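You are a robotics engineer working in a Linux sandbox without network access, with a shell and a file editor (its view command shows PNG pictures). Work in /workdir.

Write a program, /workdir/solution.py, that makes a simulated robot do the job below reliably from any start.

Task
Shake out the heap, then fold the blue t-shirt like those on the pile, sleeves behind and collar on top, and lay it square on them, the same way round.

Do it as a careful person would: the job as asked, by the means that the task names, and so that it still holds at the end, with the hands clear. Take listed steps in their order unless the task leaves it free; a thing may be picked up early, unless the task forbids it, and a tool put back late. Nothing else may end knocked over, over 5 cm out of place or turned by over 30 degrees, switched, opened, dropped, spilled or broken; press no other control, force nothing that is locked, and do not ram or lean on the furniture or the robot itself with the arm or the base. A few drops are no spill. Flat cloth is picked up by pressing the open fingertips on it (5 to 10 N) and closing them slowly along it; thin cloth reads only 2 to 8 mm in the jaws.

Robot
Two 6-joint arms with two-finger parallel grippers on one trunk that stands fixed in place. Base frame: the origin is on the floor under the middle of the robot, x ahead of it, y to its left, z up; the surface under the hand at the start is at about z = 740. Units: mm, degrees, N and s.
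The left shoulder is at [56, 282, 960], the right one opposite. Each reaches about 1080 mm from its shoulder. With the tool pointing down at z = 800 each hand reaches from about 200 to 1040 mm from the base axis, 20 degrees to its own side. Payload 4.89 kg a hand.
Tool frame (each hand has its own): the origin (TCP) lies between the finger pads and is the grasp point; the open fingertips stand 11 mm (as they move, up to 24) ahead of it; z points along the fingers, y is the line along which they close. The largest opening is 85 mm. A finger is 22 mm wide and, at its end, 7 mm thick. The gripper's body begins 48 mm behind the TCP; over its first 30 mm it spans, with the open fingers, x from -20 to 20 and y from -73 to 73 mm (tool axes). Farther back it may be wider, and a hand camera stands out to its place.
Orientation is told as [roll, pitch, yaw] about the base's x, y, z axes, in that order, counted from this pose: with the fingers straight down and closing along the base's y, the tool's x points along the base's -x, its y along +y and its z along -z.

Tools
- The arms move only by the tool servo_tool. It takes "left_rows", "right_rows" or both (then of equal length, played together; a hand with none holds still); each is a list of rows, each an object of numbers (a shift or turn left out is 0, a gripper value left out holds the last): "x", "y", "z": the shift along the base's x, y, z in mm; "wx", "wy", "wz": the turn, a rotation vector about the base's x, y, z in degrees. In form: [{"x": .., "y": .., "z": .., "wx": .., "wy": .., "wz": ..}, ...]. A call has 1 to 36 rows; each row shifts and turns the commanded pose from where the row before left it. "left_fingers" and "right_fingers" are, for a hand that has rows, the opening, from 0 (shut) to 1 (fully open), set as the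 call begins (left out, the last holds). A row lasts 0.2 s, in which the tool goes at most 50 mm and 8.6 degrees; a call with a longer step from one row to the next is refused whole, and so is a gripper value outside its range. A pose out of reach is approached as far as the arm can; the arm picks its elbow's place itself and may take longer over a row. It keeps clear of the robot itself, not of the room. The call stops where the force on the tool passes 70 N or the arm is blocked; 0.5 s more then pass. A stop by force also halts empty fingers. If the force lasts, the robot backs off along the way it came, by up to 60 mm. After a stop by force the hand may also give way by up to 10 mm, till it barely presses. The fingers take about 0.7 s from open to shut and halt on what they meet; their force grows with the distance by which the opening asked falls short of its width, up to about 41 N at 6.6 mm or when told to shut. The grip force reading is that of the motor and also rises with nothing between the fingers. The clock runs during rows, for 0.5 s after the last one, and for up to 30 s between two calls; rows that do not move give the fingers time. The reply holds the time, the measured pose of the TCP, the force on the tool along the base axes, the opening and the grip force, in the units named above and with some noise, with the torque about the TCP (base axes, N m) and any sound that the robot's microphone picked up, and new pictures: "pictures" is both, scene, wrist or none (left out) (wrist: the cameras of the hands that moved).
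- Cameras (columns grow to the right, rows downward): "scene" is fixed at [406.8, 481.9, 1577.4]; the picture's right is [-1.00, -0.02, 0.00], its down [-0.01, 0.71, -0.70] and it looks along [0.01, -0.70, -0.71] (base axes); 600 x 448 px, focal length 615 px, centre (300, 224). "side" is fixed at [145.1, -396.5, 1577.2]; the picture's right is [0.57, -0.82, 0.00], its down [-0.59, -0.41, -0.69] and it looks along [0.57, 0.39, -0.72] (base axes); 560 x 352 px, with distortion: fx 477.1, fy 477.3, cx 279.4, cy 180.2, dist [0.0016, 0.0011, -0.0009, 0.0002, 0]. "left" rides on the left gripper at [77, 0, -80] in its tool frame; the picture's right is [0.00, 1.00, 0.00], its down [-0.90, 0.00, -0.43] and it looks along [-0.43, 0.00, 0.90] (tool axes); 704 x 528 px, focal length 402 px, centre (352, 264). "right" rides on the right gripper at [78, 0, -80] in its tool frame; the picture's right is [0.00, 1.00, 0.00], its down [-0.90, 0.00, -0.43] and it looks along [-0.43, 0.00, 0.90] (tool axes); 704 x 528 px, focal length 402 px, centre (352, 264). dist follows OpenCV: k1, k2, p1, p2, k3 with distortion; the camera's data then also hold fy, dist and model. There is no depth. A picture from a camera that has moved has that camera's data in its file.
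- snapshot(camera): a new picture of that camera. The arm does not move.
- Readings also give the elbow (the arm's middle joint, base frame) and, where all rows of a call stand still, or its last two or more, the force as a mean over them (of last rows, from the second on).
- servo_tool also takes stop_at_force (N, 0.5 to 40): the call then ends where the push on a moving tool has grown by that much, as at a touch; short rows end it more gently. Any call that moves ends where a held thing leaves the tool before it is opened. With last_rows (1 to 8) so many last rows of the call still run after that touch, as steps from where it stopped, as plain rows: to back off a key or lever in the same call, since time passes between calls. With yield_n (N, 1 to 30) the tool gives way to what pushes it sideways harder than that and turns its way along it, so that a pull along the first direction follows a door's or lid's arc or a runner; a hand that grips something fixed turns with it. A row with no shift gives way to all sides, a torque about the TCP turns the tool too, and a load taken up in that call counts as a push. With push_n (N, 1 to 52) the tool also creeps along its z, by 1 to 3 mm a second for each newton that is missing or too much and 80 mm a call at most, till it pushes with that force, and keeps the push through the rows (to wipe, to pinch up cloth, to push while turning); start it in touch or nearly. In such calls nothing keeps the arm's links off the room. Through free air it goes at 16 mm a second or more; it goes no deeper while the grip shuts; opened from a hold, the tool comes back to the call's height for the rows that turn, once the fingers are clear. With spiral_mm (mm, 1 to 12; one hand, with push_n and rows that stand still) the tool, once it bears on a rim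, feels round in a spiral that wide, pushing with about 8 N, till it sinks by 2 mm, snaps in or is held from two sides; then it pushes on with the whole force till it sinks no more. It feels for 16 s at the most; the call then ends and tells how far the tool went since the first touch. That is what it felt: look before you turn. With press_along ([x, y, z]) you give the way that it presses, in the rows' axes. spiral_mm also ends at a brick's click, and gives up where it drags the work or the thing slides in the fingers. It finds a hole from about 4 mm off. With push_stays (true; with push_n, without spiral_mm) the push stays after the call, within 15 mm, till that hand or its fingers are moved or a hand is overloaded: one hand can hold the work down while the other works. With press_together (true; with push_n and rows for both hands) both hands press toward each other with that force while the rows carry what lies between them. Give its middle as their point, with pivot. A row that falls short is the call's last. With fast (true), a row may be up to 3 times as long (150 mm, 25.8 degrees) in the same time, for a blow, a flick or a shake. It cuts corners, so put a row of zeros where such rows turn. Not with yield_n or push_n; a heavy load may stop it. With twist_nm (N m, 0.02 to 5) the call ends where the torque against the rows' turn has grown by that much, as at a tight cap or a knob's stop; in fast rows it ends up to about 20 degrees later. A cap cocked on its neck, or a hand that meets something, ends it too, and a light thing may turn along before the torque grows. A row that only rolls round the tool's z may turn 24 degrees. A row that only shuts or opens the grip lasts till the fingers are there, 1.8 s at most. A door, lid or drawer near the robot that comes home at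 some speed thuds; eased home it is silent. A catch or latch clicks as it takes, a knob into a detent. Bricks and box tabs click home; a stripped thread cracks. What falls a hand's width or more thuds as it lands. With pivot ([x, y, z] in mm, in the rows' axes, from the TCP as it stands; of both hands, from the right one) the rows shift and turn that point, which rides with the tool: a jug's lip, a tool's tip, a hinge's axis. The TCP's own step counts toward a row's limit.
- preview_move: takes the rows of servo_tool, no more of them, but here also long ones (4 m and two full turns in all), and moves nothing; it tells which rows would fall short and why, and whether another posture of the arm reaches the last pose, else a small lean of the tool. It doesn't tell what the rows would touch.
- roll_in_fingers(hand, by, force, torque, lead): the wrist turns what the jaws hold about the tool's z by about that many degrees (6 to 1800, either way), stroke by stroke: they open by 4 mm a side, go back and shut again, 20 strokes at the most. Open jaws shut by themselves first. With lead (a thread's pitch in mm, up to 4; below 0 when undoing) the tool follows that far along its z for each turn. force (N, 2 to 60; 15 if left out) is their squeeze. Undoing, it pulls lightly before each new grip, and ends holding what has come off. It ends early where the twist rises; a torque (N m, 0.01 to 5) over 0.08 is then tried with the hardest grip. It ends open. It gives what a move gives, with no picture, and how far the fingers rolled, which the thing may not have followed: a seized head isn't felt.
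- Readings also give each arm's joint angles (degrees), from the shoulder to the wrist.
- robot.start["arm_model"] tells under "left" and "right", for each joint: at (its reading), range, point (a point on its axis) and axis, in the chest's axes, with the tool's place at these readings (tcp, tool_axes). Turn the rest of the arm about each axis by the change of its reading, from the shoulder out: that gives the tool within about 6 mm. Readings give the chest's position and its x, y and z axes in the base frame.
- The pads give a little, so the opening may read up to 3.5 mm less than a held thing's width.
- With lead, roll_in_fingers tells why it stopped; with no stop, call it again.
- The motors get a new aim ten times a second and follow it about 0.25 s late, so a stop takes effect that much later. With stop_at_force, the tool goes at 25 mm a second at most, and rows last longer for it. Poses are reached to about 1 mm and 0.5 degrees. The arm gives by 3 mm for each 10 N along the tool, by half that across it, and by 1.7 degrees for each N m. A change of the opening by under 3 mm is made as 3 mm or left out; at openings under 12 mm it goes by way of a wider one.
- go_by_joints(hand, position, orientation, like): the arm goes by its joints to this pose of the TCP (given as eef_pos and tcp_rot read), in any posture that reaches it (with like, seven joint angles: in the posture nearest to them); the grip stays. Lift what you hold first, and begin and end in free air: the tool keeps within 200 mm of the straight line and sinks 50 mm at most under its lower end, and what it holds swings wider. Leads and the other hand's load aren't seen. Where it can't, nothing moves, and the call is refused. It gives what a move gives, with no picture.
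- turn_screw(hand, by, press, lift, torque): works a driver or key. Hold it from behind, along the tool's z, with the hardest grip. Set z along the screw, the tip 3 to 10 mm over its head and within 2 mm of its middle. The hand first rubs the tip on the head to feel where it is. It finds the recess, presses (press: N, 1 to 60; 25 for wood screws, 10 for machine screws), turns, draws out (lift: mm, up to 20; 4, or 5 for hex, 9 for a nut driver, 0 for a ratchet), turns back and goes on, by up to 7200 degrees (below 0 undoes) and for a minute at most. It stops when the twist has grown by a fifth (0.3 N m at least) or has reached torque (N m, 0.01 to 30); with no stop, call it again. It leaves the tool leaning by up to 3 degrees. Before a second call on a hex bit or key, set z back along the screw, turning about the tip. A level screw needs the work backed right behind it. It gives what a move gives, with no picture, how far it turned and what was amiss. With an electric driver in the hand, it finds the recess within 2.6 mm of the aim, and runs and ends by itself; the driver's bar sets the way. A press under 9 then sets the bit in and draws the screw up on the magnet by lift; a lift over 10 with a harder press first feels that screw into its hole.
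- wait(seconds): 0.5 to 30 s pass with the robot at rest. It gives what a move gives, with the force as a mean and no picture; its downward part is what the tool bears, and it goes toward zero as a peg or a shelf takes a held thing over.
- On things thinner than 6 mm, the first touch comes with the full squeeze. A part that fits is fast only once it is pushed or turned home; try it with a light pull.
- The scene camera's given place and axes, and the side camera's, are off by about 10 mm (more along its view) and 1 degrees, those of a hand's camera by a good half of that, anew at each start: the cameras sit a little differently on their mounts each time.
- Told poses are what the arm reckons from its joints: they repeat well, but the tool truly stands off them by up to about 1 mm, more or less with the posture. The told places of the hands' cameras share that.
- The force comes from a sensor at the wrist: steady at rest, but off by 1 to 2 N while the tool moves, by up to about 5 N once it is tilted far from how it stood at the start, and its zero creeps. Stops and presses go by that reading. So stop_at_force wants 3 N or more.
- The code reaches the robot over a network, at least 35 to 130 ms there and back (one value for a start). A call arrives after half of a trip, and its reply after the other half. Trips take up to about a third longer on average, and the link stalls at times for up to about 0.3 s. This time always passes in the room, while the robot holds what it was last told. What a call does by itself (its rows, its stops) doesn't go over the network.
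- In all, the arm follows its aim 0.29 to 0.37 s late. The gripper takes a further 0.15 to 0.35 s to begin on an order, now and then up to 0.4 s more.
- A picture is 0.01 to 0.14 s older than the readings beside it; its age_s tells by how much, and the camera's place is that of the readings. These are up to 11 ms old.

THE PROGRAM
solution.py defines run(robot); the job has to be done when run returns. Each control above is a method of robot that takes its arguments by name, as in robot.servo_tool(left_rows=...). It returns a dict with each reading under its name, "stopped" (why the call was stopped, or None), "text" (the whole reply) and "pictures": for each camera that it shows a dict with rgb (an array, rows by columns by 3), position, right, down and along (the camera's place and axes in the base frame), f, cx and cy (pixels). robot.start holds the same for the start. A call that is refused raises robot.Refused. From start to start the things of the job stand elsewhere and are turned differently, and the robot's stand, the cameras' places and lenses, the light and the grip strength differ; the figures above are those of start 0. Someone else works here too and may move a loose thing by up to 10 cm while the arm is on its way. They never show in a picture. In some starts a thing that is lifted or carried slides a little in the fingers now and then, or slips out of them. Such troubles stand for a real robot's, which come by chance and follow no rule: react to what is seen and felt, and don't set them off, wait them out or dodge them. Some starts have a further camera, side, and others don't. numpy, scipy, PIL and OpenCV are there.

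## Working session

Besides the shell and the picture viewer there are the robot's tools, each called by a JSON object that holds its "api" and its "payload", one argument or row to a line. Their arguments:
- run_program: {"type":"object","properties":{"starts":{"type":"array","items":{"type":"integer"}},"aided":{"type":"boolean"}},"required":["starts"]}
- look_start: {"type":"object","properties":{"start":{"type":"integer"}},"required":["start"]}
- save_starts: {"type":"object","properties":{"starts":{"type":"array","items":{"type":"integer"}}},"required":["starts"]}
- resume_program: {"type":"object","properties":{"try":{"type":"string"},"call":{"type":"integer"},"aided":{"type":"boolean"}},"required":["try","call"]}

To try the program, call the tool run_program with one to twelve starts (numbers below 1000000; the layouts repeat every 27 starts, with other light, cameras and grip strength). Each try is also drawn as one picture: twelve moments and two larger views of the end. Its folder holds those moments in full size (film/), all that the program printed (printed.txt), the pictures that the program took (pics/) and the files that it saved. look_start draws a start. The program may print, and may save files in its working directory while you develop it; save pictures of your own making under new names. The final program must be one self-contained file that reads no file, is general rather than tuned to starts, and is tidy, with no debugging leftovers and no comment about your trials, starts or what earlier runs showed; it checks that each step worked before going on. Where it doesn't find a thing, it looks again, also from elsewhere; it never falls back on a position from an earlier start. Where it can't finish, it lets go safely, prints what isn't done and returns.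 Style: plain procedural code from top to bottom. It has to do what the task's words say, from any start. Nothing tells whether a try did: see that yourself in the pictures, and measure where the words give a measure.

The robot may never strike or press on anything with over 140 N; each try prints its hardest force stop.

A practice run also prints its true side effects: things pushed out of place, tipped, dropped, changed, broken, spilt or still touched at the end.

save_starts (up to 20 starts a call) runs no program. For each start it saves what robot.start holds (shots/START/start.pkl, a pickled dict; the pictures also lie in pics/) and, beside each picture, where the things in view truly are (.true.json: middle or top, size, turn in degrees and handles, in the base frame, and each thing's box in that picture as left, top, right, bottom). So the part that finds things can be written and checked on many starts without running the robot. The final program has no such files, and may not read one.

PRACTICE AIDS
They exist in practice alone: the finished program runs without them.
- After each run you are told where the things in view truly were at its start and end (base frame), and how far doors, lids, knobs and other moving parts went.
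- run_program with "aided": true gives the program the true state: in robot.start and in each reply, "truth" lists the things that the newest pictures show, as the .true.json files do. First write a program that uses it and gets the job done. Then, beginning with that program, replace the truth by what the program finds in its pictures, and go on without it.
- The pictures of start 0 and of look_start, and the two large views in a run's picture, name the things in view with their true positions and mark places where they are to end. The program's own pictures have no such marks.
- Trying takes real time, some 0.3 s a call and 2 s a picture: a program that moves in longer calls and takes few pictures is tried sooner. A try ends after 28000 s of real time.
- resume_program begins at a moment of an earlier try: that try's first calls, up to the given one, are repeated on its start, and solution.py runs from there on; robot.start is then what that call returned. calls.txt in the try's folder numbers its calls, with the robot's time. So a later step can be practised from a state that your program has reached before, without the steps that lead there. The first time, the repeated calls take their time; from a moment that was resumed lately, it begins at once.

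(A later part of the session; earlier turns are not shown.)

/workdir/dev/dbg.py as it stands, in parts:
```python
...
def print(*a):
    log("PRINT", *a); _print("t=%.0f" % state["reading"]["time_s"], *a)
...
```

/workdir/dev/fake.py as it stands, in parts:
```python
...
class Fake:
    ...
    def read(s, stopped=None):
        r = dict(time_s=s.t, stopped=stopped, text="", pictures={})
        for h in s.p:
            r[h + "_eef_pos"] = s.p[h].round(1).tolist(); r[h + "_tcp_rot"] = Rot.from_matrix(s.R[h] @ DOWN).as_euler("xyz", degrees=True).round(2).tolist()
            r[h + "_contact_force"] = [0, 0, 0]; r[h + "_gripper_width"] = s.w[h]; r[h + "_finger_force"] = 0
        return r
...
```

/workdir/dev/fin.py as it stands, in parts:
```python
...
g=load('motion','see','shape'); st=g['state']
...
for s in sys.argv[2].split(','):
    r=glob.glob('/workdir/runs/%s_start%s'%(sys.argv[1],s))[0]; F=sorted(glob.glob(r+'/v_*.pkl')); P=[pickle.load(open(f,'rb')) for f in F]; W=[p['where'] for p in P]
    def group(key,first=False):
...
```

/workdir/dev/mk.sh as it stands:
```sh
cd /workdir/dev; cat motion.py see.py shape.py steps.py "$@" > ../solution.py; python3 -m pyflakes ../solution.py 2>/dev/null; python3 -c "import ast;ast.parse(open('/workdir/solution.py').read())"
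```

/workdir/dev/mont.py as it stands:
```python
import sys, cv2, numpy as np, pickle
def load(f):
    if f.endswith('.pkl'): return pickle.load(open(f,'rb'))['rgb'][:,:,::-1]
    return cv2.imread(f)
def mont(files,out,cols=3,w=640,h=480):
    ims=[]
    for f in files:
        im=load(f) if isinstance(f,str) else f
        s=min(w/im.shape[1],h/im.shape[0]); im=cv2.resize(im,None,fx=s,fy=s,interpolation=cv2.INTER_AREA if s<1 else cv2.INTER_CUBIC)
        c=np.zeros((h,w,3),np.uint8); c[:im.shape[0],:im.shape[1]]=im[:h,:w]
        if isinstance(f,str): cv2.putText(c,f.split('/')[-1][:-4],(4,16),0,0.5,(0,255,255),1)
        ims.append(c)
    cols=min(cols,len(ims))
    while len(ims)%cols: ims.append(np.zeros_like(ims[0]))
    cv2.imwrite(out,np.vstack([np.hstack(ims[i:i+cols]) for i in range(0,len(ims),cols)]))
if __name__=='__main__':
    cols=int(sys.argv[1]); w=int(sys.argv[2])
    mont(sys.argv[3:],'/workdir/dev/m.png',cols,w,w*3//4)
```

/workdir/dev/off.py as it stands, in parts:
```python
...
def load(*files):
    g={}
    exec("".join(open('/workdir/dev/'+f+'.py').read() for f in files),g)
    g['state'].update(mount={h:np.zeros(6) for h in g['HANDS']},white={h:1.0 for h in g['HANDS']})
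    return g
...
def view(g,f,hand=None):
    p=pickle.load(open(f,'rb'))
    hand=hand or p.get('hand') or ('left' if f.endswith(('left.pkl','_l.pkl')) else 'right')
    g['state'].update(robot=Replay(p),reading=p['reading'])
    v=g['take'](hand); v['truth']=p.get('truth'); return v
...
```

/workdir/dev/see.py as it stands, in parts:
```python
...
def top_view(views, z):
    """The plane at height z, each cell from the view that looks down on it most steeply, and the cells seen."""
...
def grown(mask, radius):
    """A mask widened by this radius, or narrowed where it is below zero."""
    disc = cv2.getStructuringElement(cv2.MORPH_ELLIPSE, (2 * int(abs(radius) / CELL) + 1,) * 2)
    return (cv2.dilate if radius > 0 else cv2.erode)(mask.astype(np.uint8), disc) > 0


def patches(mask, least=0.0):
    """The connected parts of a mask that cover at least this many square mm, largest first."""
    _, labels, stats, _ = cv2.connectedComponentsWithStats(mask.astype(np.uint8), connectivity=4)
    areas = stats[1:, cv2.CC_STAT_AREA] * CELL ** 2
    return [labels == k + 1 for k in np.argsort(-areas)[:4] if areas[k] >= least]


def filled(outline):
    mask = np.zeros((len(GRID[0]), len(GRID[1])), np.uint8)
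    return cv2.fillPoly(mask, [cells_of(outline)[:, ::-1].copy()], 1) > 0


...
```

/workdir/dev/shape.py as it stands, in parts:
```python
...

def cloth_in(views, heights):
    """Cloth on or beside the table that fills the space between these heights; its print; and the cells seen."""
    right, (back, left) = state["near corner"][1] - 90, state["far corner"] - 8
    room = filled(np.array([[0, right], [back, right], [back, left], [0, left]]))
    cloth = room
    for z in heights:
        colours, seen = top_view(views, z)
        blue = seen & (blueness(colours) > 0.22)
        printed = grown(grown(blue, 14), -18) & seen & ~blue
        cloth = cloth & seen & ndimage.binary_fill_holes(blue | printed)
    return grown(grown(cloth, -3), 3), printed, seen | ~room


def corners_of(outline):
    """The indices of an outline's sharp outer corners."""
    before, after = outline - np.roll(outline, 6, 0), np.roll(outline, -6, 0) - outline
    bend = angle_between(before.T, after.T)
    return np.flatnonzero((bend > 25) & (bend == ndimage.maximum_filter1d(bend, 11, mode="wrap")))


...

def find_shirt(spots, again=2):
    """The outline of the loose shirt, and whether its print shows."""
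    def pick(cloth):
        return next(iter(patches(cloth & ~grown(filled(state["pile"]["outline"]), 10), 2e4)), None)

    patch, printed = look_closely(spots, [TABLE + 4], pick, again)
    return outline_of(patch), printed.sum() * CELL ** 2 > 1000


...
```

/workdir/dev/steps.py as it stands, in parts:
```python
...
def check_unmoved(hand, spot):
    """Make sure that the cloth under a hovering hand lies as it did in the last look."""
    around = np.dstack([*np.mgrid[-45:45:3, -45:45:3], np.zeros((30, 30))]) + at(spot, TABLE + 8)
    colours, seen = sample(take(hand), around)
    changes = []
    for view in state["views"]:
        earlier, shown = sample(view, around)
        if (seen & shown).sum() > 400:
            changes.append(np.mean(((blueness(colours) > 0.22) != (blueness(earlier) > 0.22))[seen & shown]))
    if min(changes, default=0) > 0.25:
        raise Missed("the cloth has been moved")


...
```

{"api": "run_program", "payload": {
  "starts": [169,196,223,250],
  "aided": true
}}

```text
start 169: the program ran to its end; ended at 349 s after 159 calls; force stops 0; side effects: none; picture: runs/053_start169/film.png
truly, at the start (base frame, mm): blue t-shirt middle [561.0, 463.0, 784.0], its own corners (two of the hem, then the upper outer ends) [[468.0, 480.0, 744.0], [576.0, 479.0, 742.0], [449.0, 360.0, 752.0], [511.0, 539.0, 741.0]], the middle of its top edge [659.0, 402.0, 744.0], 12% lying open
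truly, at the end (base frame, mm): blue t-shirt middle [568.0, 998.0, 794.0], its own corners (two of the hem, then the upper outer ends) [[732.0, 1057.0, 791.0], [706.0, 901.0, 784.0], [631.0, 1021.0, 791.0], [651.0, 970.0, 809.0]], the middle of its top edge [736.0, 987.0, 781.0], 26% lying open

start 196: the program ran to its end; ended at 332 s after 159 calls; force stops 0; side effects: none; picture: runs/053_start196/film.png
truly, at the start (base frame, mm): blue t-shirt middle [561.0, 463.0, 784.0], its own corners (two of the hem, then the upper outer ends) [[468.0, 480.0, 744.0], [576.0, 479.0, 742.0], [449.0, 361.0, 752.0], [511.0, 539.0, 741.0]], the middle of its top edge [659.0, 403.0, 744.0], 12% lying open
truly, at the end (base frame, mm): blue t-shirt middle [569.0, 995.0, 794.0], its own corners (two of the hem, then the upper outer ends) [[758.0, 1103.0, 782.0], [685.0, 918.0, 786.0], [642.0, 1025.0, 792.0], [649.0, 964.0, 814.0]], the middle of its top edge [736.0, 997.0, 781.0], 27% lying open

start 223: the program ran to its end; ended at 328 s after 159 calls; force stops 0; side effects: none; picture: runs/053_start223/film.png
truly, at the start (base frame, mm): blue t-shirt middle [561.0, 463.0, 784.0], its own corners (two of the hem, then the upper outer ends) [[468.0, 480.0, 744.0], [576.0, 479.0, 742.0], [449.0, 360.0, 752.0], [511.0, 539.0, 741.0]], the middle of its top edge [659.0, 402.0, 744.0], 12% lying open
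truly, at the end (base frame, mm): blue t-shirt middle [572.0, 997.0, 794.0], its own corners (two of the hem, then the upper outer ends) [[733.0, 1051.0, 798.0], [699.0, 931.0, 786.0], [652.0, 1040.0, 789.0], [628.0, 948.0, 810.0]], the middle of its top edge [748.0, 982.0, 781.0], 26% lying open

start 250: the program ran to its end; ended at 352 s after 163 calls; force stops 0; side effects: tee pile was pushed out of place; picture: runs/053_start250/film.png
truly, at the start (base frame, mm): blue t-shirt middle [561.0, 463.0, 784.0], its own corners (two of the hem, then the upper outer ends) [[468.0, 480.0, 744.0], [576.0, 479.0, 742.0], [449.0, 360.0, 752.0], [511.0, 539.0, 741.0]], the middle of its top edge [659.0, 402.0, 744.0], 12% lying open
truly, at the end (base frame, mm): blue t-shirt middle [534.0, 156.0, 753.0], its own corners (two of the hem, then the upper outer ends) [[523.0, -9.0, 770.0], [572.0, 56.0, 750.0], [451.0, 122.0, 753.0], [617.0, 121.0, 745.0]], the middle of its top edge [532.0, -11.0, 742.0], 24% lying open
t=255 An attempt failed: cloth sticks out of a fold
t=255 Not done: the shirt does not lie folded and square on the pile
t=342 Not done: the pile does not stand square in its place
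```

```bash
cd /workdir/dev; for r in ../runs/053_*; do echo -n "$r "; grep "^HALF" $r/log.txt | tr '\n' ' ';  grep "^OVERHANG fold_and_stack/stack [0-9]" $r/log.txt | cut -d' ' -f3- | tr '\n' ' '; grep "draw_pile/find_pile foot" $r/log.txt; done; grep "^BOX\|^OVERH\|^PRINT\|STOP" ../runs/053_start250/log.txt | tail -18 | cut -c1-170; python3 fin2.py '053*'; cd ../runs; python3 -c "
import cv2,numpy as np,glob
ims=[cv2.resize(cv2.imread(f),(640,410)) for f in sorted(glob.glob('053_start250/top_*.png'))[5:14]]
while len(ims)<9: ims.append(ims[0]*0)
cv2.imwrite('/workdir/dev/m3.png',np.vstack([np.hstack(ims[:3]),np.hstack(ims[3:6]),np.hstack(ims[6:])]))"
```

```text
../runs/053_start169 HALF 100 10.7 left 10 right 1 near 11 far -1 BOX fold_and_stack/stack/draw_pile/find_pile foot [366.4, 533.8] mid [541.1, 519.9] axis -4.6 w 270 l 350
../runs/053_start196 HALF 100 15.8 left 16 right 9 near 11 far 0 BOX fold_and_stack/stack/draw_pile/find_pile foot [370.8, 533.6] mid [544.7, 519.3] axis -4.7 w 268 l 349
../runs/053_start223 HALF 90 7.4 left 1 right 3 near 7 far 5 BOX fold_and_stack/stack/draw_pile/find_pile foot [368.1, 525.0] mid [541.8, 509.9] axis -5.0 w 268 l 349
../runs/053_start250 HALF 90 BOX fold_and_stack/stack/draw_pile/find_pile foot [371.1, 535.3] mid [545.2, 520.5] axis -4.9 w 269 l 349
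BOX fold_and_stack/stack/find_package foot [544.9, 341.4] mid [535.7, 172.8] axis -93.1 w 246 l 338
OVERHANG fold_and_stack/stack/find_package/check_folded 8.4 left 3 right 2 near 8 far 0
BOX fold_and_stack/stack/find_pile foot [407.6, 1008.3] mid [582.1, 994.0] axis -4.7 w 271 l 350
#115 fold_and_stack/stack/draw_pile/touch_down t=239.7 real=1115 STOP stopped in row 1 (left hand): the force on the tool changed by as much as was asked; the c
BOX fold_and_stack/stack/draw_pile/find_pile foot [371.1, 535.3] mid [545.2, 520.5] axis -4.9 w 269 l 349
BOX fold_and_stack/stack/lay_package/find_package foot [544.9, 341.4] mid [535.7, 172.8] axis -93.1 w 247 l 338
OVERHANG fold_and_stack/stack/lay_package/find_package/check_folded 26.7 left 3 right 2 near 27 far 0
PRINT An attempt failed: cloth sticks out of a fold
PRINT Not done: the shirt does not lie folded and square on the pile
#131 tidy_up/push_pile_home/push_pile/shift t=274.4 real=1167 STOP stopped in row 3 (left hand): the force on the tool changed by as much as was asked; the c
BOX tidy_up/push_pile_home/find_pile foot [372.7, 545.7] mid [544.0, 521.2] axis -8.1 w 269 l 346
#138 tidy_up/push_pile_home/push_pile/shift t=293.7 real=1205 STOP stopped in row 3 (left hand): the force on the tool changed by as much as was asked; the c
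BOX tidy_up/push_pile_home/find_pile foot [369.8, 535.9] mid [539.4, 521.4] axis -4.9 w 264 l 340
#145 tidy_up/push_pile_home/push_pile/shift t=312.2 real=1244 STOP stopped in row 3 (left hand): the force on the tool changed by as much as was asked; the c
BOX tidy_up/push_pile_home/find_pile foot [372.9, 545.7] mid [544.0, 521.7] axis -8.0 w 269 l 346
#152 tidy_up/push_pile_home/push_pile/shift t=331.4 real=1289 STOP stopped in row 3 (left hand): the force on the tool changed by as much as was asked; the c
BOX tidy_up/push_pile_home/find_pile foot [372.8, 542.3] mid [543.7, 520.9] axis -7.1 w 268 l 344
PRINT Not done: the pile does not stand square in its place
```

View /workdir/dev/m.png

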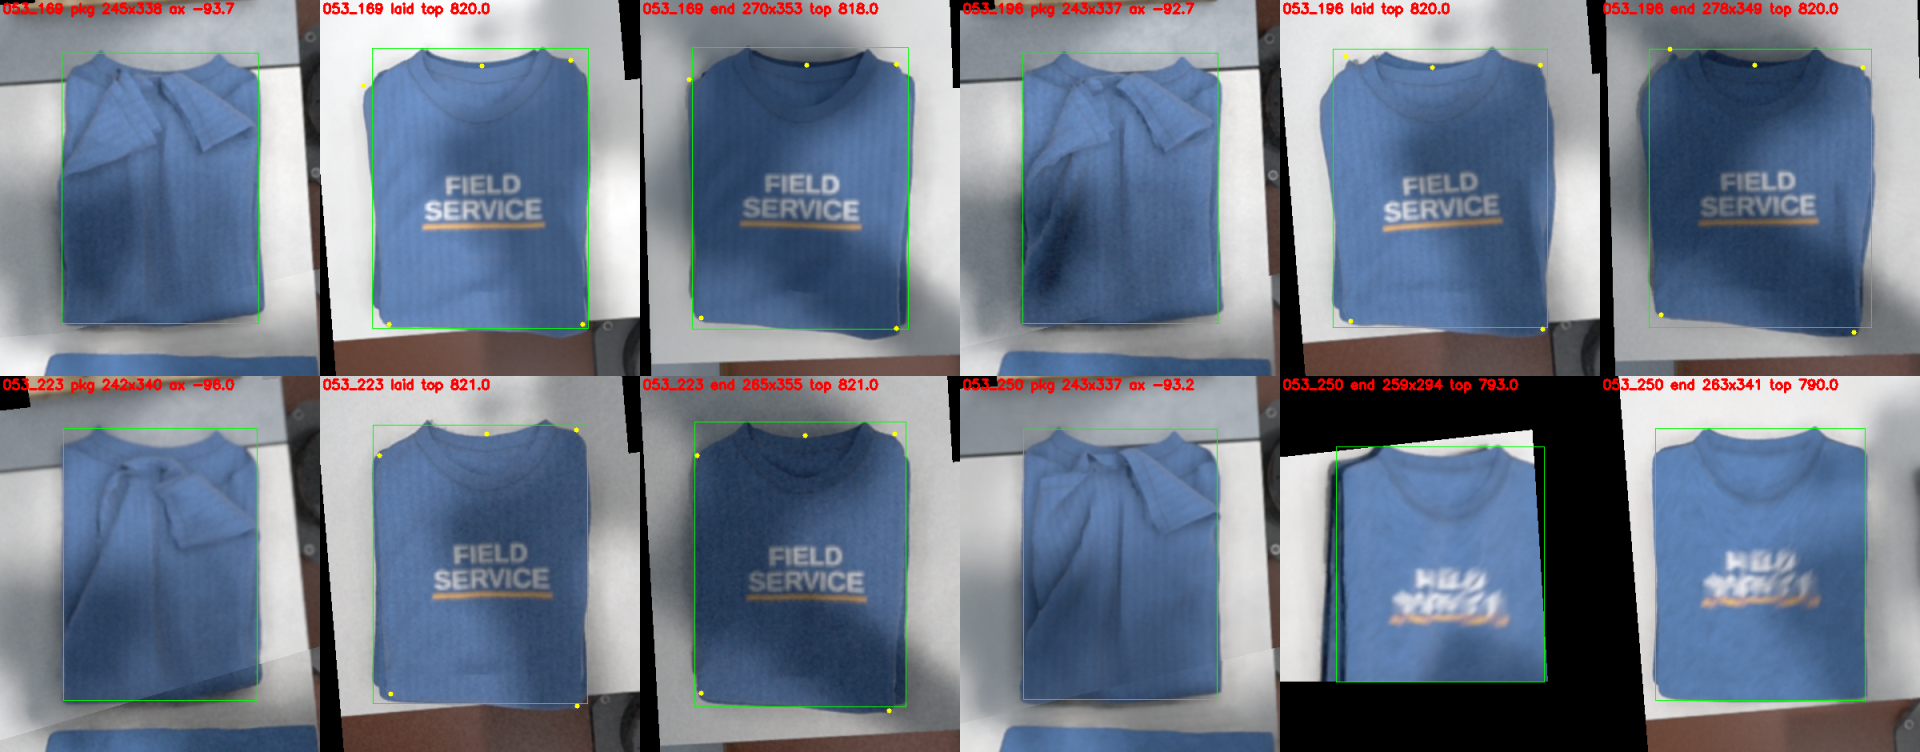

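View /workdir/dev/m3.png

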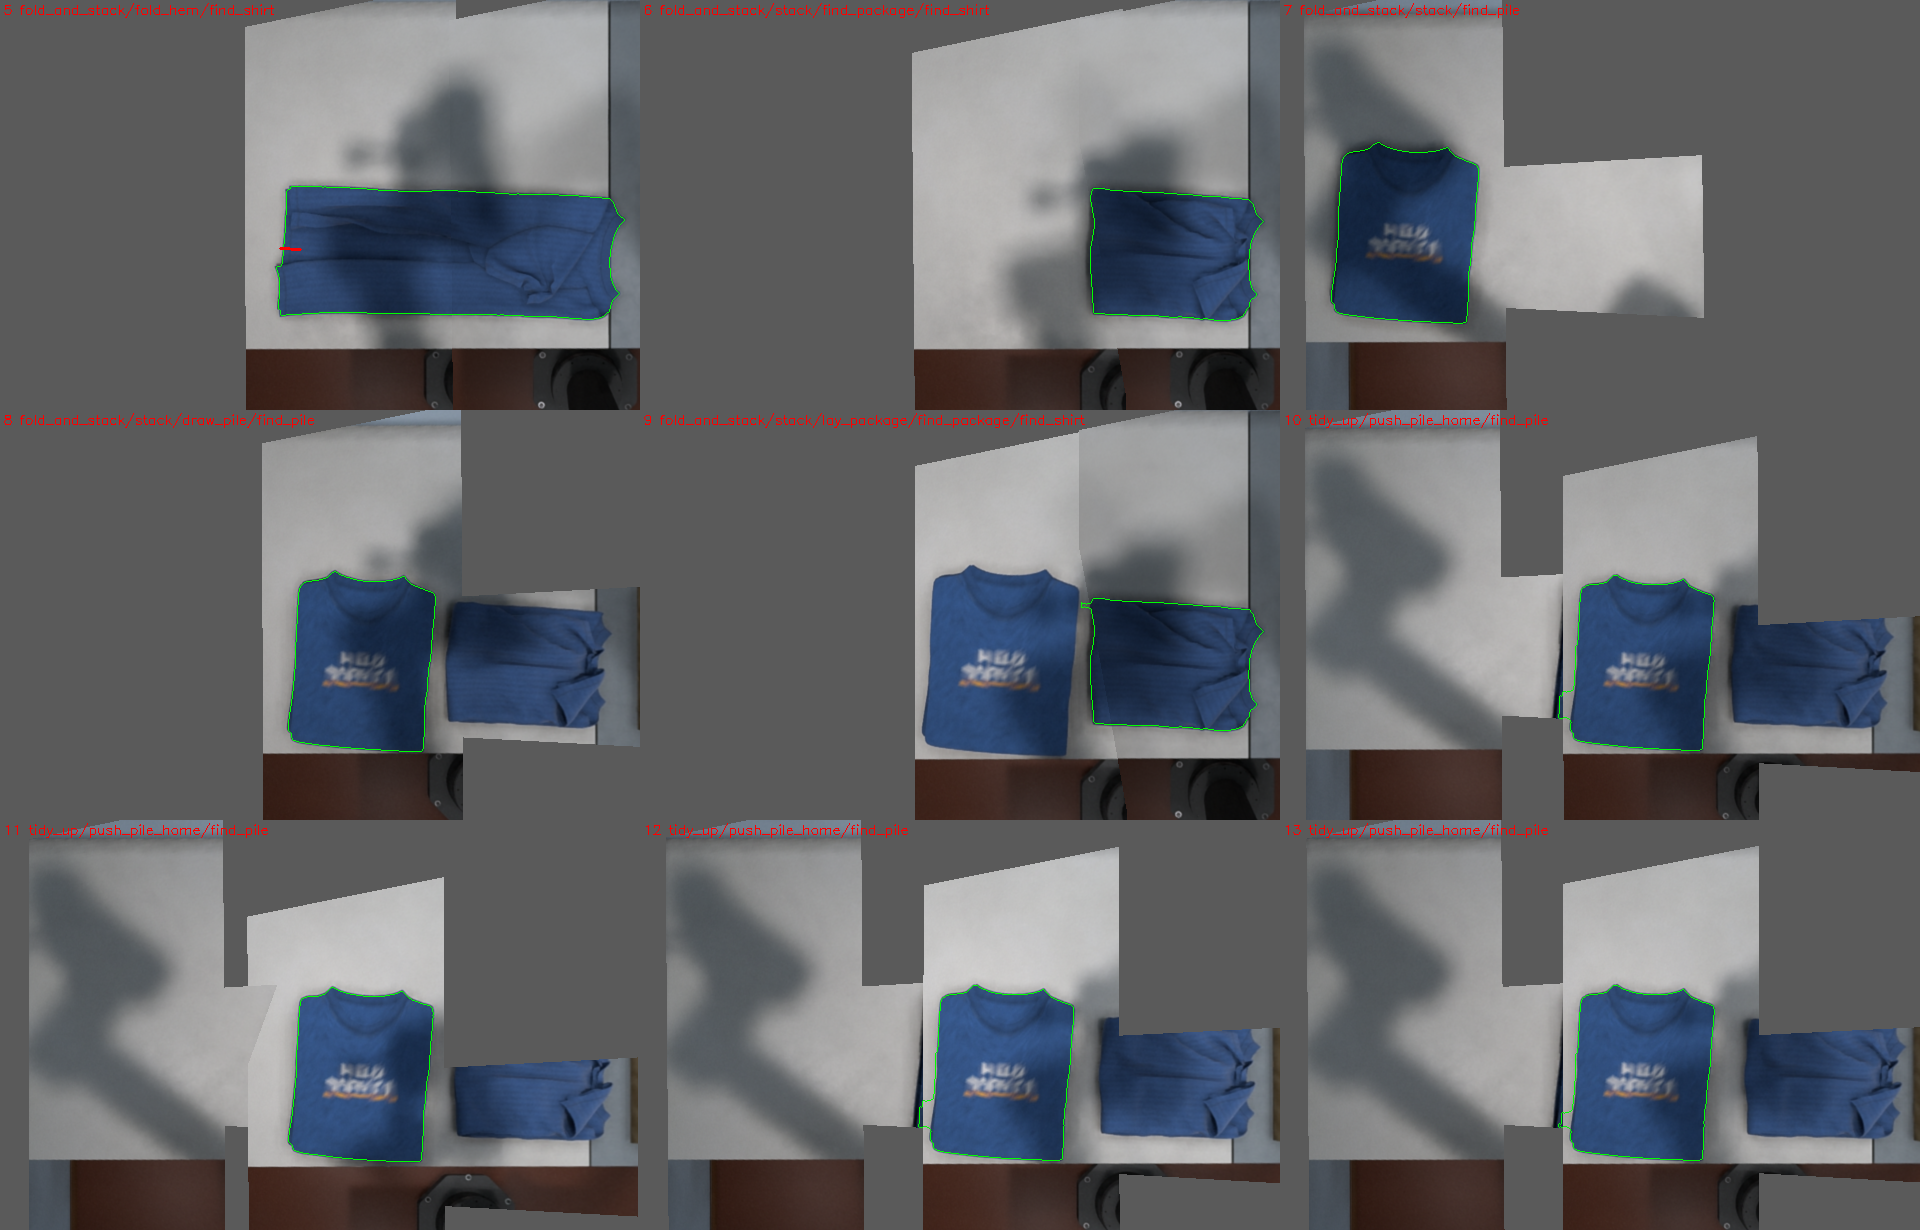

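```bash
cd /workdir/dev; cat > x3.py <<'EOF'
from off import *
src=open('fin.py').read(); exec(src[src.index("g=load"):src.index("ims=[]")])
ims=[]
for r in sorted(glob.glob('/workdir/runs/053*'))+sorted(glob.glob('/workdir/runs/052*'))[:12]:
    F=sorted(glob.glob(r+'/v_*.pkl')); P=[pickle.load(open(f,'rb')) for f in F]; W=[p['where'] for p in P]
    j=[i for i in range(len(W)) if 'lay_package/find_package' in W[i]][-2:]
    st.update(P[j[-1]]['state']); V=[view(g,F[i]) for i in j]
    col,seen=top_view(V,744); b=g['blueness'](col); pile=filled(st['pile']['outline'])
    pk=patches(grown(grown((b>0.33)&seen&~grown(pile,10),-4),4))[0]
    gap=grown(pile,45)&grown(pk,45)&~grown(pile,10)&~grown(pk,6)
    core=grown(pk,-10)
    print(r[-12:],'gap blueness max %.2f p95 %.2f'%(b[gap].max(),np.percentile(b[gap],95)) if gap.any() else 'no gap','cloth min %.2f p1 %.2f median %.2f'%(b[core].min(),np.percentile(b[core],1),np.median(b[core])), 'gap %.0f'%(cv2.distanceTransform((~pile).astype(np.uint8),2,5)[pk].min()*2))
    if '053' in r:
        c=np.argwhere(gap).mean(0).astype(int); im=cv2.applyColorMap(np.uint8(np.clip(b*400,0,255)),cv2.COLORMAP_JET); im[pile&~grown(pile,-2)]=255
        ims.append(cv2.resize(im[c[0]-110:c[0]+90,c[1]-50:c[1]+50][::-1,::-1],None,fx=4,fy=4,interpolation=0))
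cv2.imwrite('m2.png',np.hstack(ims))
EOF
python3 x3.py
```

```text
053_start169 gap blueness max 0.34 p95 0.02 cloth min 0.33 p1 0.37 median 0.42 gap 38
053_start196 gap blueness max 0.36 p95 0.03 cloth min 0.33 p1 0.37 median 0.41 gap 36
053_start223 gap blueness max 0.43 p95 0.04 cloth min 0.33 p1 0.36 median 0.41 gap 38
053_start250 gap blueness max 0.36 p95 0.04 cloth min 0.33 p1 0.37 median 0.42 gap 32
052_start135 gap blueness max 0.06 p95 0.06 cloth min 0.34 p1 0.37 median 0.40 gap 80
052_start136 no gap cloth min 0.33 p1 0.36 median 0.40 gap 110
052_start139 gap blueness max 0.12 p95 0.10 cloth min 0.34 p1 0.36 median 0.42 gap 52
052_start142 gap blueness max 0.13 p95 0.04 cloth min 0.35 p1 0.38 median 0.41 gap 55
052_start143 gap blueness max 0.06 p95 0.05 cloth min 0.33 p1 0.37 median 0.41 gap 50
052_start144 gap blueness max 0.05 p95 0.04 cloth min 0.34 p1 0.38 median 0.41 gap 45
052_start147 gap blueness max 0.06 p95 0.06 cloth min 0.33 p1 0.37 median 0.40 gap 44
052_start149 gap blueness max 0.05 p95 0.04 cloth min 0.33 p1 0.37 median 0.42 gap 62
052_start152 gap blueness max 0.13 p95 0.02 cloth min 0.33 p1 0.36 median 0.41 gap 50
052_start155 gap blueness max 0.05 p95 0.05 cloth min 0.33 p1 0.36 median 0.40 gap 52
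052_start158 gap blueness max 0.04 p95 0.02 cloth min 0.33 p1 0.36 median 0.40 gap 51
052_start159 gap blueness max 0.07 p95 0.06 cloth min 0.34 p1 0.37 median 0.40 gap 38
```

View /workdir/dev/m2.png

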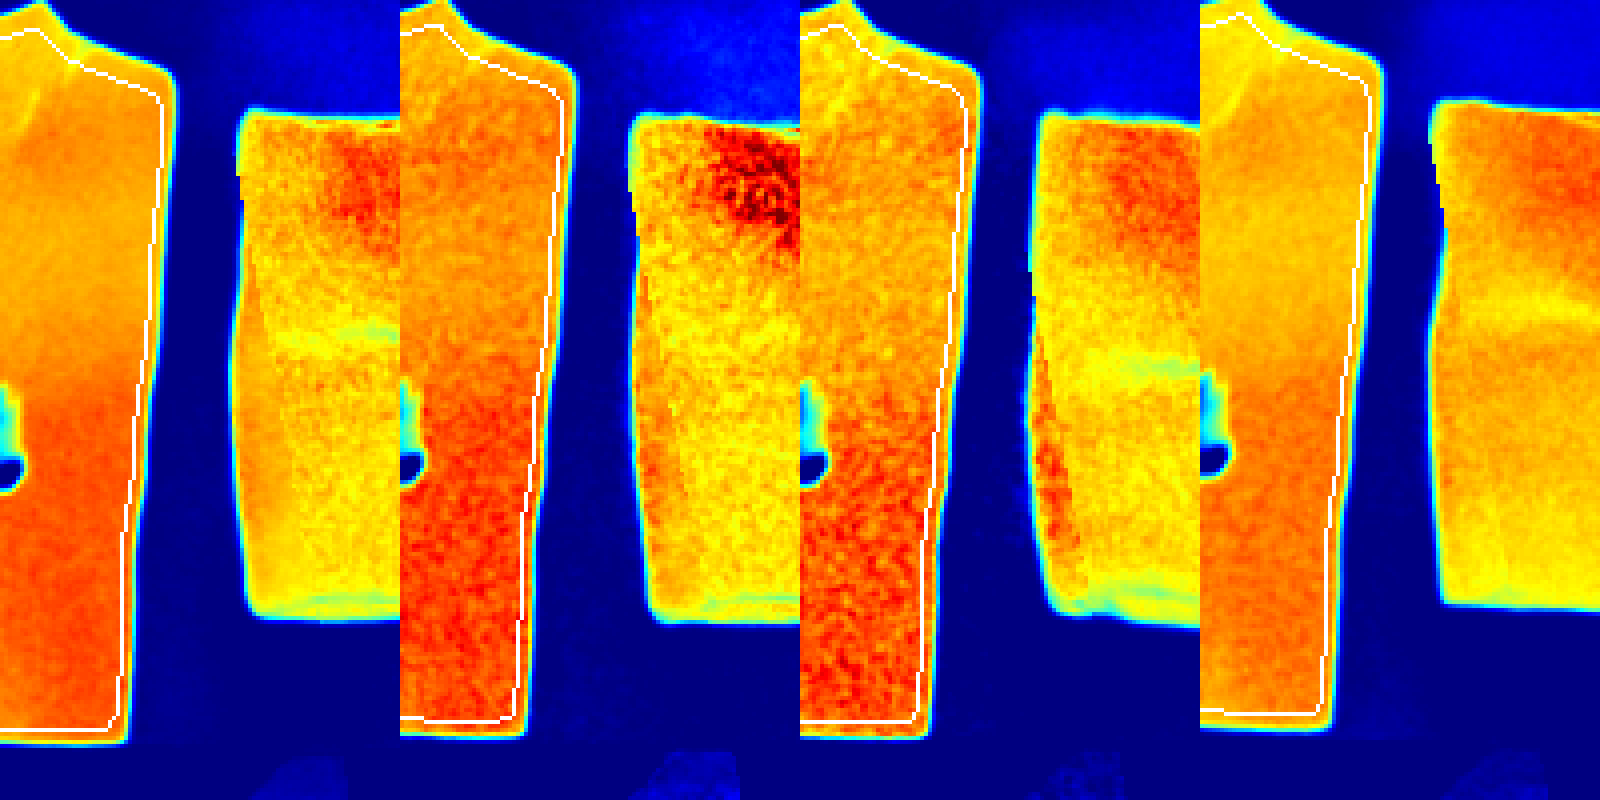

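```bash
cd /workdir/dev; cat > x4.py <<'EOF'
from off import *
g=load('motion','see','shape'); st=g['state']
src=open('shape.py').read(); i=src.index('def cloth_in'); j=src.index('def corners_of')
exec(src[i:j].replace('def cloth_in','def cloth_new').replace('grown(grown(blue, 14), -18)','grown(grown(blue, 9), -13)'),g)
globals().update({k:v for k,v in g.items() if callable(v) and k not in('view',)})
from off import view
for r in sorted(glob.glob('/workdir/runs/053*'))+sorted(glob.glob('/workdir/runs/052*')):
    F=sorted(glob.glob(r+'/v_*.pkl')); P=[pickle.load(open(f,'rb')) for f in F]; W=[p['where'] for p in P]; out=[]
    n=0
    while n<len(W):
        m=n
        while m+1<len(W) and W[m+1]==W[n]: m+=1
        if 'find_shirt' in W[n] or 'find_pile' in W[n] or 'survey' in W[n]:
            k=m if 'survey' not in W[n] else m+1
            st.update(P[k]['state'])
            if 'near corner' in st and 'near corner' in P[k]['state']:
                V=[view(g,F[i]) for i in range(n if 'survey' not in W[n] else 0,m+1)]; res=[]
                for f in (cloth_in,cloth_new):
                    c,p,s=f(V,[744] if 'find_shirt' in W[n] else [762,777])
                    if 'find_shirt' in W[n]: c=c&~grown(filled(st['pile']['outline']),10)
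                    q=patches(c)[0]; res.append((q,(p&q).sum()*4))
                out.append('%s %d/%d d%d'%(W[n].replace('/find_shirt/look','').replace('/look','').split('/')[-1][-7:],res[0][1],res[1][1],(res[0][0]^res[1][0]).sum()*4))
        n=m+1
    print(r[-12:],' | '.join(out),flush=True)
EOF
timeout 560 python3 x4.py
```

```text
053_start169 y_table 6768/488 d0 | nd_pile 6564/928 d0 | _by_tip 76/24 d52 | face_up 5472/2044 d2220 | ce_down 7144/2080 d8 | ar_side 20/0 d20 | old_hem 0/0 d0 | package 0/0 d0 | nd_pile 6556/964 d0 | nd_pile 6920/848 d0 | package 0/0 d0 | nd_pile 6680/4216 d0 | nd_pile 6140/5004 d0
053_start196 y_table 6740/652 d0 | nd_pile 6364/1276 d0 | _by_tip 84/32 d52 | face_up 5664/4516 d0 | ce_down 6952/1540 d0 | ar_side 32/0 d32 | old_hem 0/0 d0 | package 0/0 d0 | nd_pile 6280/1252 d0 | nd_pile 6748/952 d0 | package 48/0 d48 | nd_pile 6592/4984 d0 | nd_pile 5956/4880 d0
053_start223 y_table 6972/464 d0 | nd_pile 6668/748 d0 | _by_tip 92/28 d64 | face_up 3800/1000 d0 | ce_down 6860/2144 d0 | ar_side 24/0 d24 | old_hem 0/0 d0 | package 0/0 d0 | nd_pile 6672/564 d0 | nd_pile 7032/876 d0 | package 0/0 d0 | nd_pile 6612/4536 d0 | nd_pile 6428/5244 d0
053_start250 y_table 7328/400 d0 | nd_pile 7084/508 d0 | _by_tip 124/56 d68 | face_up 4868/1660 d2260 | ce_down 5796/1492 d0 | ar_side 40/8 d32 | old_hem 0/0 d0 | package 0/0 d0 | nd_pile 7000/516 d0 | nd_pile 7128/312 d0 | package 188/0 d188 | nd_pile 7460/276 d0
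052_start135 y_table 7132/264 d0 | nd_pile 7232/324 d0 | _by_tip 84/36 d48 | face_up 5836/4240 d12 | ce_down 6980/2264 d2376 | ar_side 28/4 d24 | old_hem 0/0 d0 | package 0/0 d0 | nd_pile 7200/356 d0 | nd_pile 7332/292 d0 | package 0/0 d0 | nd_pile 6864/3024 d0 | nd_pile 4988/4052 d76
052_start136 y_table 6652/44 d0 | nd_pile 7528/52 d0 | _by_tip 84/24 d60 | face_up 5320/2052 d0 | ce_down 4440/1296 d508 | ar_side 64/12 d52 | old_hem 0/0 d0 | package 0/0 d0 | nd_pile 7396/200 d0 | nd_pile 6536/72 d0 | package 0/0 d0 | nd_pile 7656/2120 d0 | nd_pile 7496/2340 d236
052_start139 y_table 7084/584 d12 | nd_pile 7240/304 d0 | _by_tip 104/40 d64 | face_up 5416/2588 d0 | ce_down 5272/1944 d4 | ar_side 32/0 d32 | old_hem 0/0 d0 | package 0/0 d0 | nd_pile 7252/244 d0 | nd_pile 7364/364 d0 | package 0/0 d0 | nd_pile 7324/3744 d0 | nd_pile 7032/3784 d0
052_start142 y_table 6920/476 d0 | nd_pile 6892/604 d0 | _by_tip 96/24 d76 | face_up 3672/1272 d1088 | ce_down 7080/2368 d0 | ar_side 52/16 d36 | old_hem 0/0 d0 | package 0/0 d0 | nd_pile 6668/884 d0 | package 0/0 d0 | package 6836/2872 d0 | nd_pile 7144/608 d0 | package 6864/2440 d0 | nd_pile 6788/4388 d0 | nd_pile 5960/4544 d0
052_start143 y_table 7008/580 d0 | nd_pile 7180/436 d0 | _by_tip 88/32 d56 | face_up 2156/1244 d0 | ce_down 6932/1668 d0 | ar_side 32/4 d28 | old_hem 0/0 d0 | package 4/0 d4 | nd_pile 7120/436 d0 | nd_pile 6720/924 d0 | package 8/0 d8 | nd_pile 5988/4416 d0 | nd_pile 6584/3720 d0
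052_start144 y_table 6960/944 d0 | nd_pile 7016/464 d0 | _by_tip 92/40 d52 | face_up 6200/4728 d0 | ce_down 6800/1856 d0 | ar_side 56/8 d48 | old_hem 0/0 d0 | package 0/0 d0 | nd_pile 6976/488 d0 | nd_pile 7240/392 d0 | package 0/0 d0 | nd_pile 6588/4984 d0 | nd_pile 6328/5792 d0
052_start147 y_table 5824/1784 d0 | nd_pile 7376/352 d0 | _by_tip 108/56 d52 | face_up 6040/2328 d0 | ce_down 6196/1612 d0 | ar_side 28/0 d28 | old_hem 0/0 d0 | old_hem 0/0 d0 | package 0/0 d0 | nd_pile 7340/340 d0 | nd_pile 6604/136 d0 | package 0/0 d0 | nd_pile 7412/2720 d0 | nd_pile 8772/4252 d4
052_start149 y_table 7316/100 d0 | nd_pile 7304/272 d0 | _by_tip 100/52 d48 | face_up 5900/2584 d0 | ce_down 5628/1580 d0 | ar_side 48/4 d44 | old_hem 0/0 d0 | package 0/0 d0 | nd_pile 7348/256 d0 | nd_pile 7500/268 d0 | package 0/0 d0 | nd_pile 7400/2544 d0 | nd_pile 7260/3092 d0
052_start152 y_table 7348/116 d0 | nd_pile 7012/540 d0 | _by_tip 64/36 d28 | face_up 5472/2128 d0 | ce_down 5848/1584 d0 | ar_side 84/12 d72 | old_hem 0/0 d0 | package 0/0 d0 | nd_pile 6896/644 d0 | nd_pile 6860/960 d0 | package 0/0 d0 | nd_pile 6400/4516 d0 | nd_pile 6332/4648 d0
052_start155 y_table 7380/304 d0 | nd_pile 7284/352 d0 | _by_tip 108/48 d60 | face_up 5524/2332 d0 | ce_down 5604/2044 d0 | ar_side 32/4 d28 | _by_tip 36/8 d28 | face_up 6616/2932 d2092 | ce_down 5640/1920 d0 | ar_side 52/0 d52 | old_hem 0/0 d0 | package 0/0 d0 | nd_pile 7224/368 d0 | nd_pile 6928/944 d0 | package 0/0 d0 | nd_pile 6676/4728 d0 | nd_pile 7060/3516 d0
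052_start158 y_table 7388/308 d0 | nd_pile 6916/524 d0 | _by_tip 72/24 d48 | face_up 5352/3724 d64 | ce_down 7012/1900 d4 | ar_side 40/12 d28 | old_hem 0/0 d0 | package 0/0 d0 | nd_pile 6860/596 d0 | nd_pile 6688/1024 d0 | package 0/0 d0 | nd_pile 6364/4864 d0 | nd_pile 6312/5000 d0
052_start159 y_table 7328/360 d0 | nd_pile 7212/356 d0 | _by_tip 108/60 d48 | face_up 3196/1408 d0 | ce_down 6844/2072 d0 | ar_side 60/24 d36 | old_hem 0/0 d0 | package 0/0 d0 | nd_pile 7320/360 d0 | nd_pile 7356/364 d28 | package 0/0 d0 | nd_pile 6640/4084 d0 | nd_pile 6448/5396 d0
```

```bash
cd /workdir/dev; ls; cat mk.sh; wc -l motion.py see.py shape.py steps.py; diff steps.py old/steps_049.py
```

```text
_r.py
alltops.py
arm.py
b1.py
b2.py
b3.py
base.py
big.py
col.py
dbg.py
dry.py
ed.py
fake.py
fin.py
fin2.py
fm.py
gp.py
lay.py
lb.py
lg.py
m.png
m2.png
m3.png
m_scene.png
m_side.png
meas.py
mk.sh
mont.py
motion.py
off.py
old
om.py
ortho.py
ov_left0.png
ov_left1.png
ov_right0.png
ov_right1.png
ov_scene0.png
ov_scene1.png
ov_side0.png
ov_side1.png
overview.py
p1.py
p2.py
pr.py
prof.py
res.py
see.py
shape.py
skew.py
skw.py
sl.py
sm.py
sp.py
st2.py
steps.py
stk.py
strips.py
t1.py
t2.py
t3.py
t4.py
t5.py
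t6.py
t7.py
tb.py
tb2.py
th.py
tops.py
x1.py
x2.py
x3.py
x4.py
cd /workdir/dev; cat motion.py see.py shape.py steps.py "$@" > ../solution.py; python3 -m pyflakes ../solution.py 2>/dev/null; python3 -c "import ast;ast.parse(open('/workdir/solution.py').read())"
  240 motion.py
  194 see.py
  147 shape.py
  493 steps.py
 1074 total
217c217
<     if max(abs(box["width"] - state["pile"]["width"] + 7), abs(box["length"] - proper_length)) > leeway:
---
>     if max(abs(box["width"] - state["pile"]["width"] + 5), abs(box["length"] - proper_length)) > leeway:
253c253
<     hem = nearest(outline, far - (215 - state["pile"]["width"] / 2) * way)
---
>     hem = nearest(outline, far - (208 - state["pile"]["width"] / 2) * way)
282,283c282,283
<     top = neck + (14 + np.clip(2 * (collar[0] - neck) @ away + 6, width - 20, width - 10)) * away
<     bottom = neck + (14 + width - 11) * away - below.max() * axis
---
>     top = neck + (14 + np.clip(2 * (collar[0] - neck) @ away + 8, width - 17, width - 6)) * away
>     bottom = neck + (14 + width - 4) * away - below.max() * axis
303c303
<         spots, slack, rise = {"left": foot + beside, "right": foot - beside}, 13 + depth / 10, 0.35
---
>         spots, slack, rise = {"left": foot + beside, "right": foot - beside}, 11 + depth / 10, 0.35
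328c328
<     y = min(max(package["outline"][:, 1].max() + 26 - spread[:, 1].min(), 60), pile["foot"][1])
---
>     y = min(max(package["outline"][:, 1].max() + 35 - spread[:, 1].min(), 60), pile["foot"][1])
390c390
<     if place_for_pile(package)[1] > 550:
---
>     if place_for_pile(package)[1] > 470:
```

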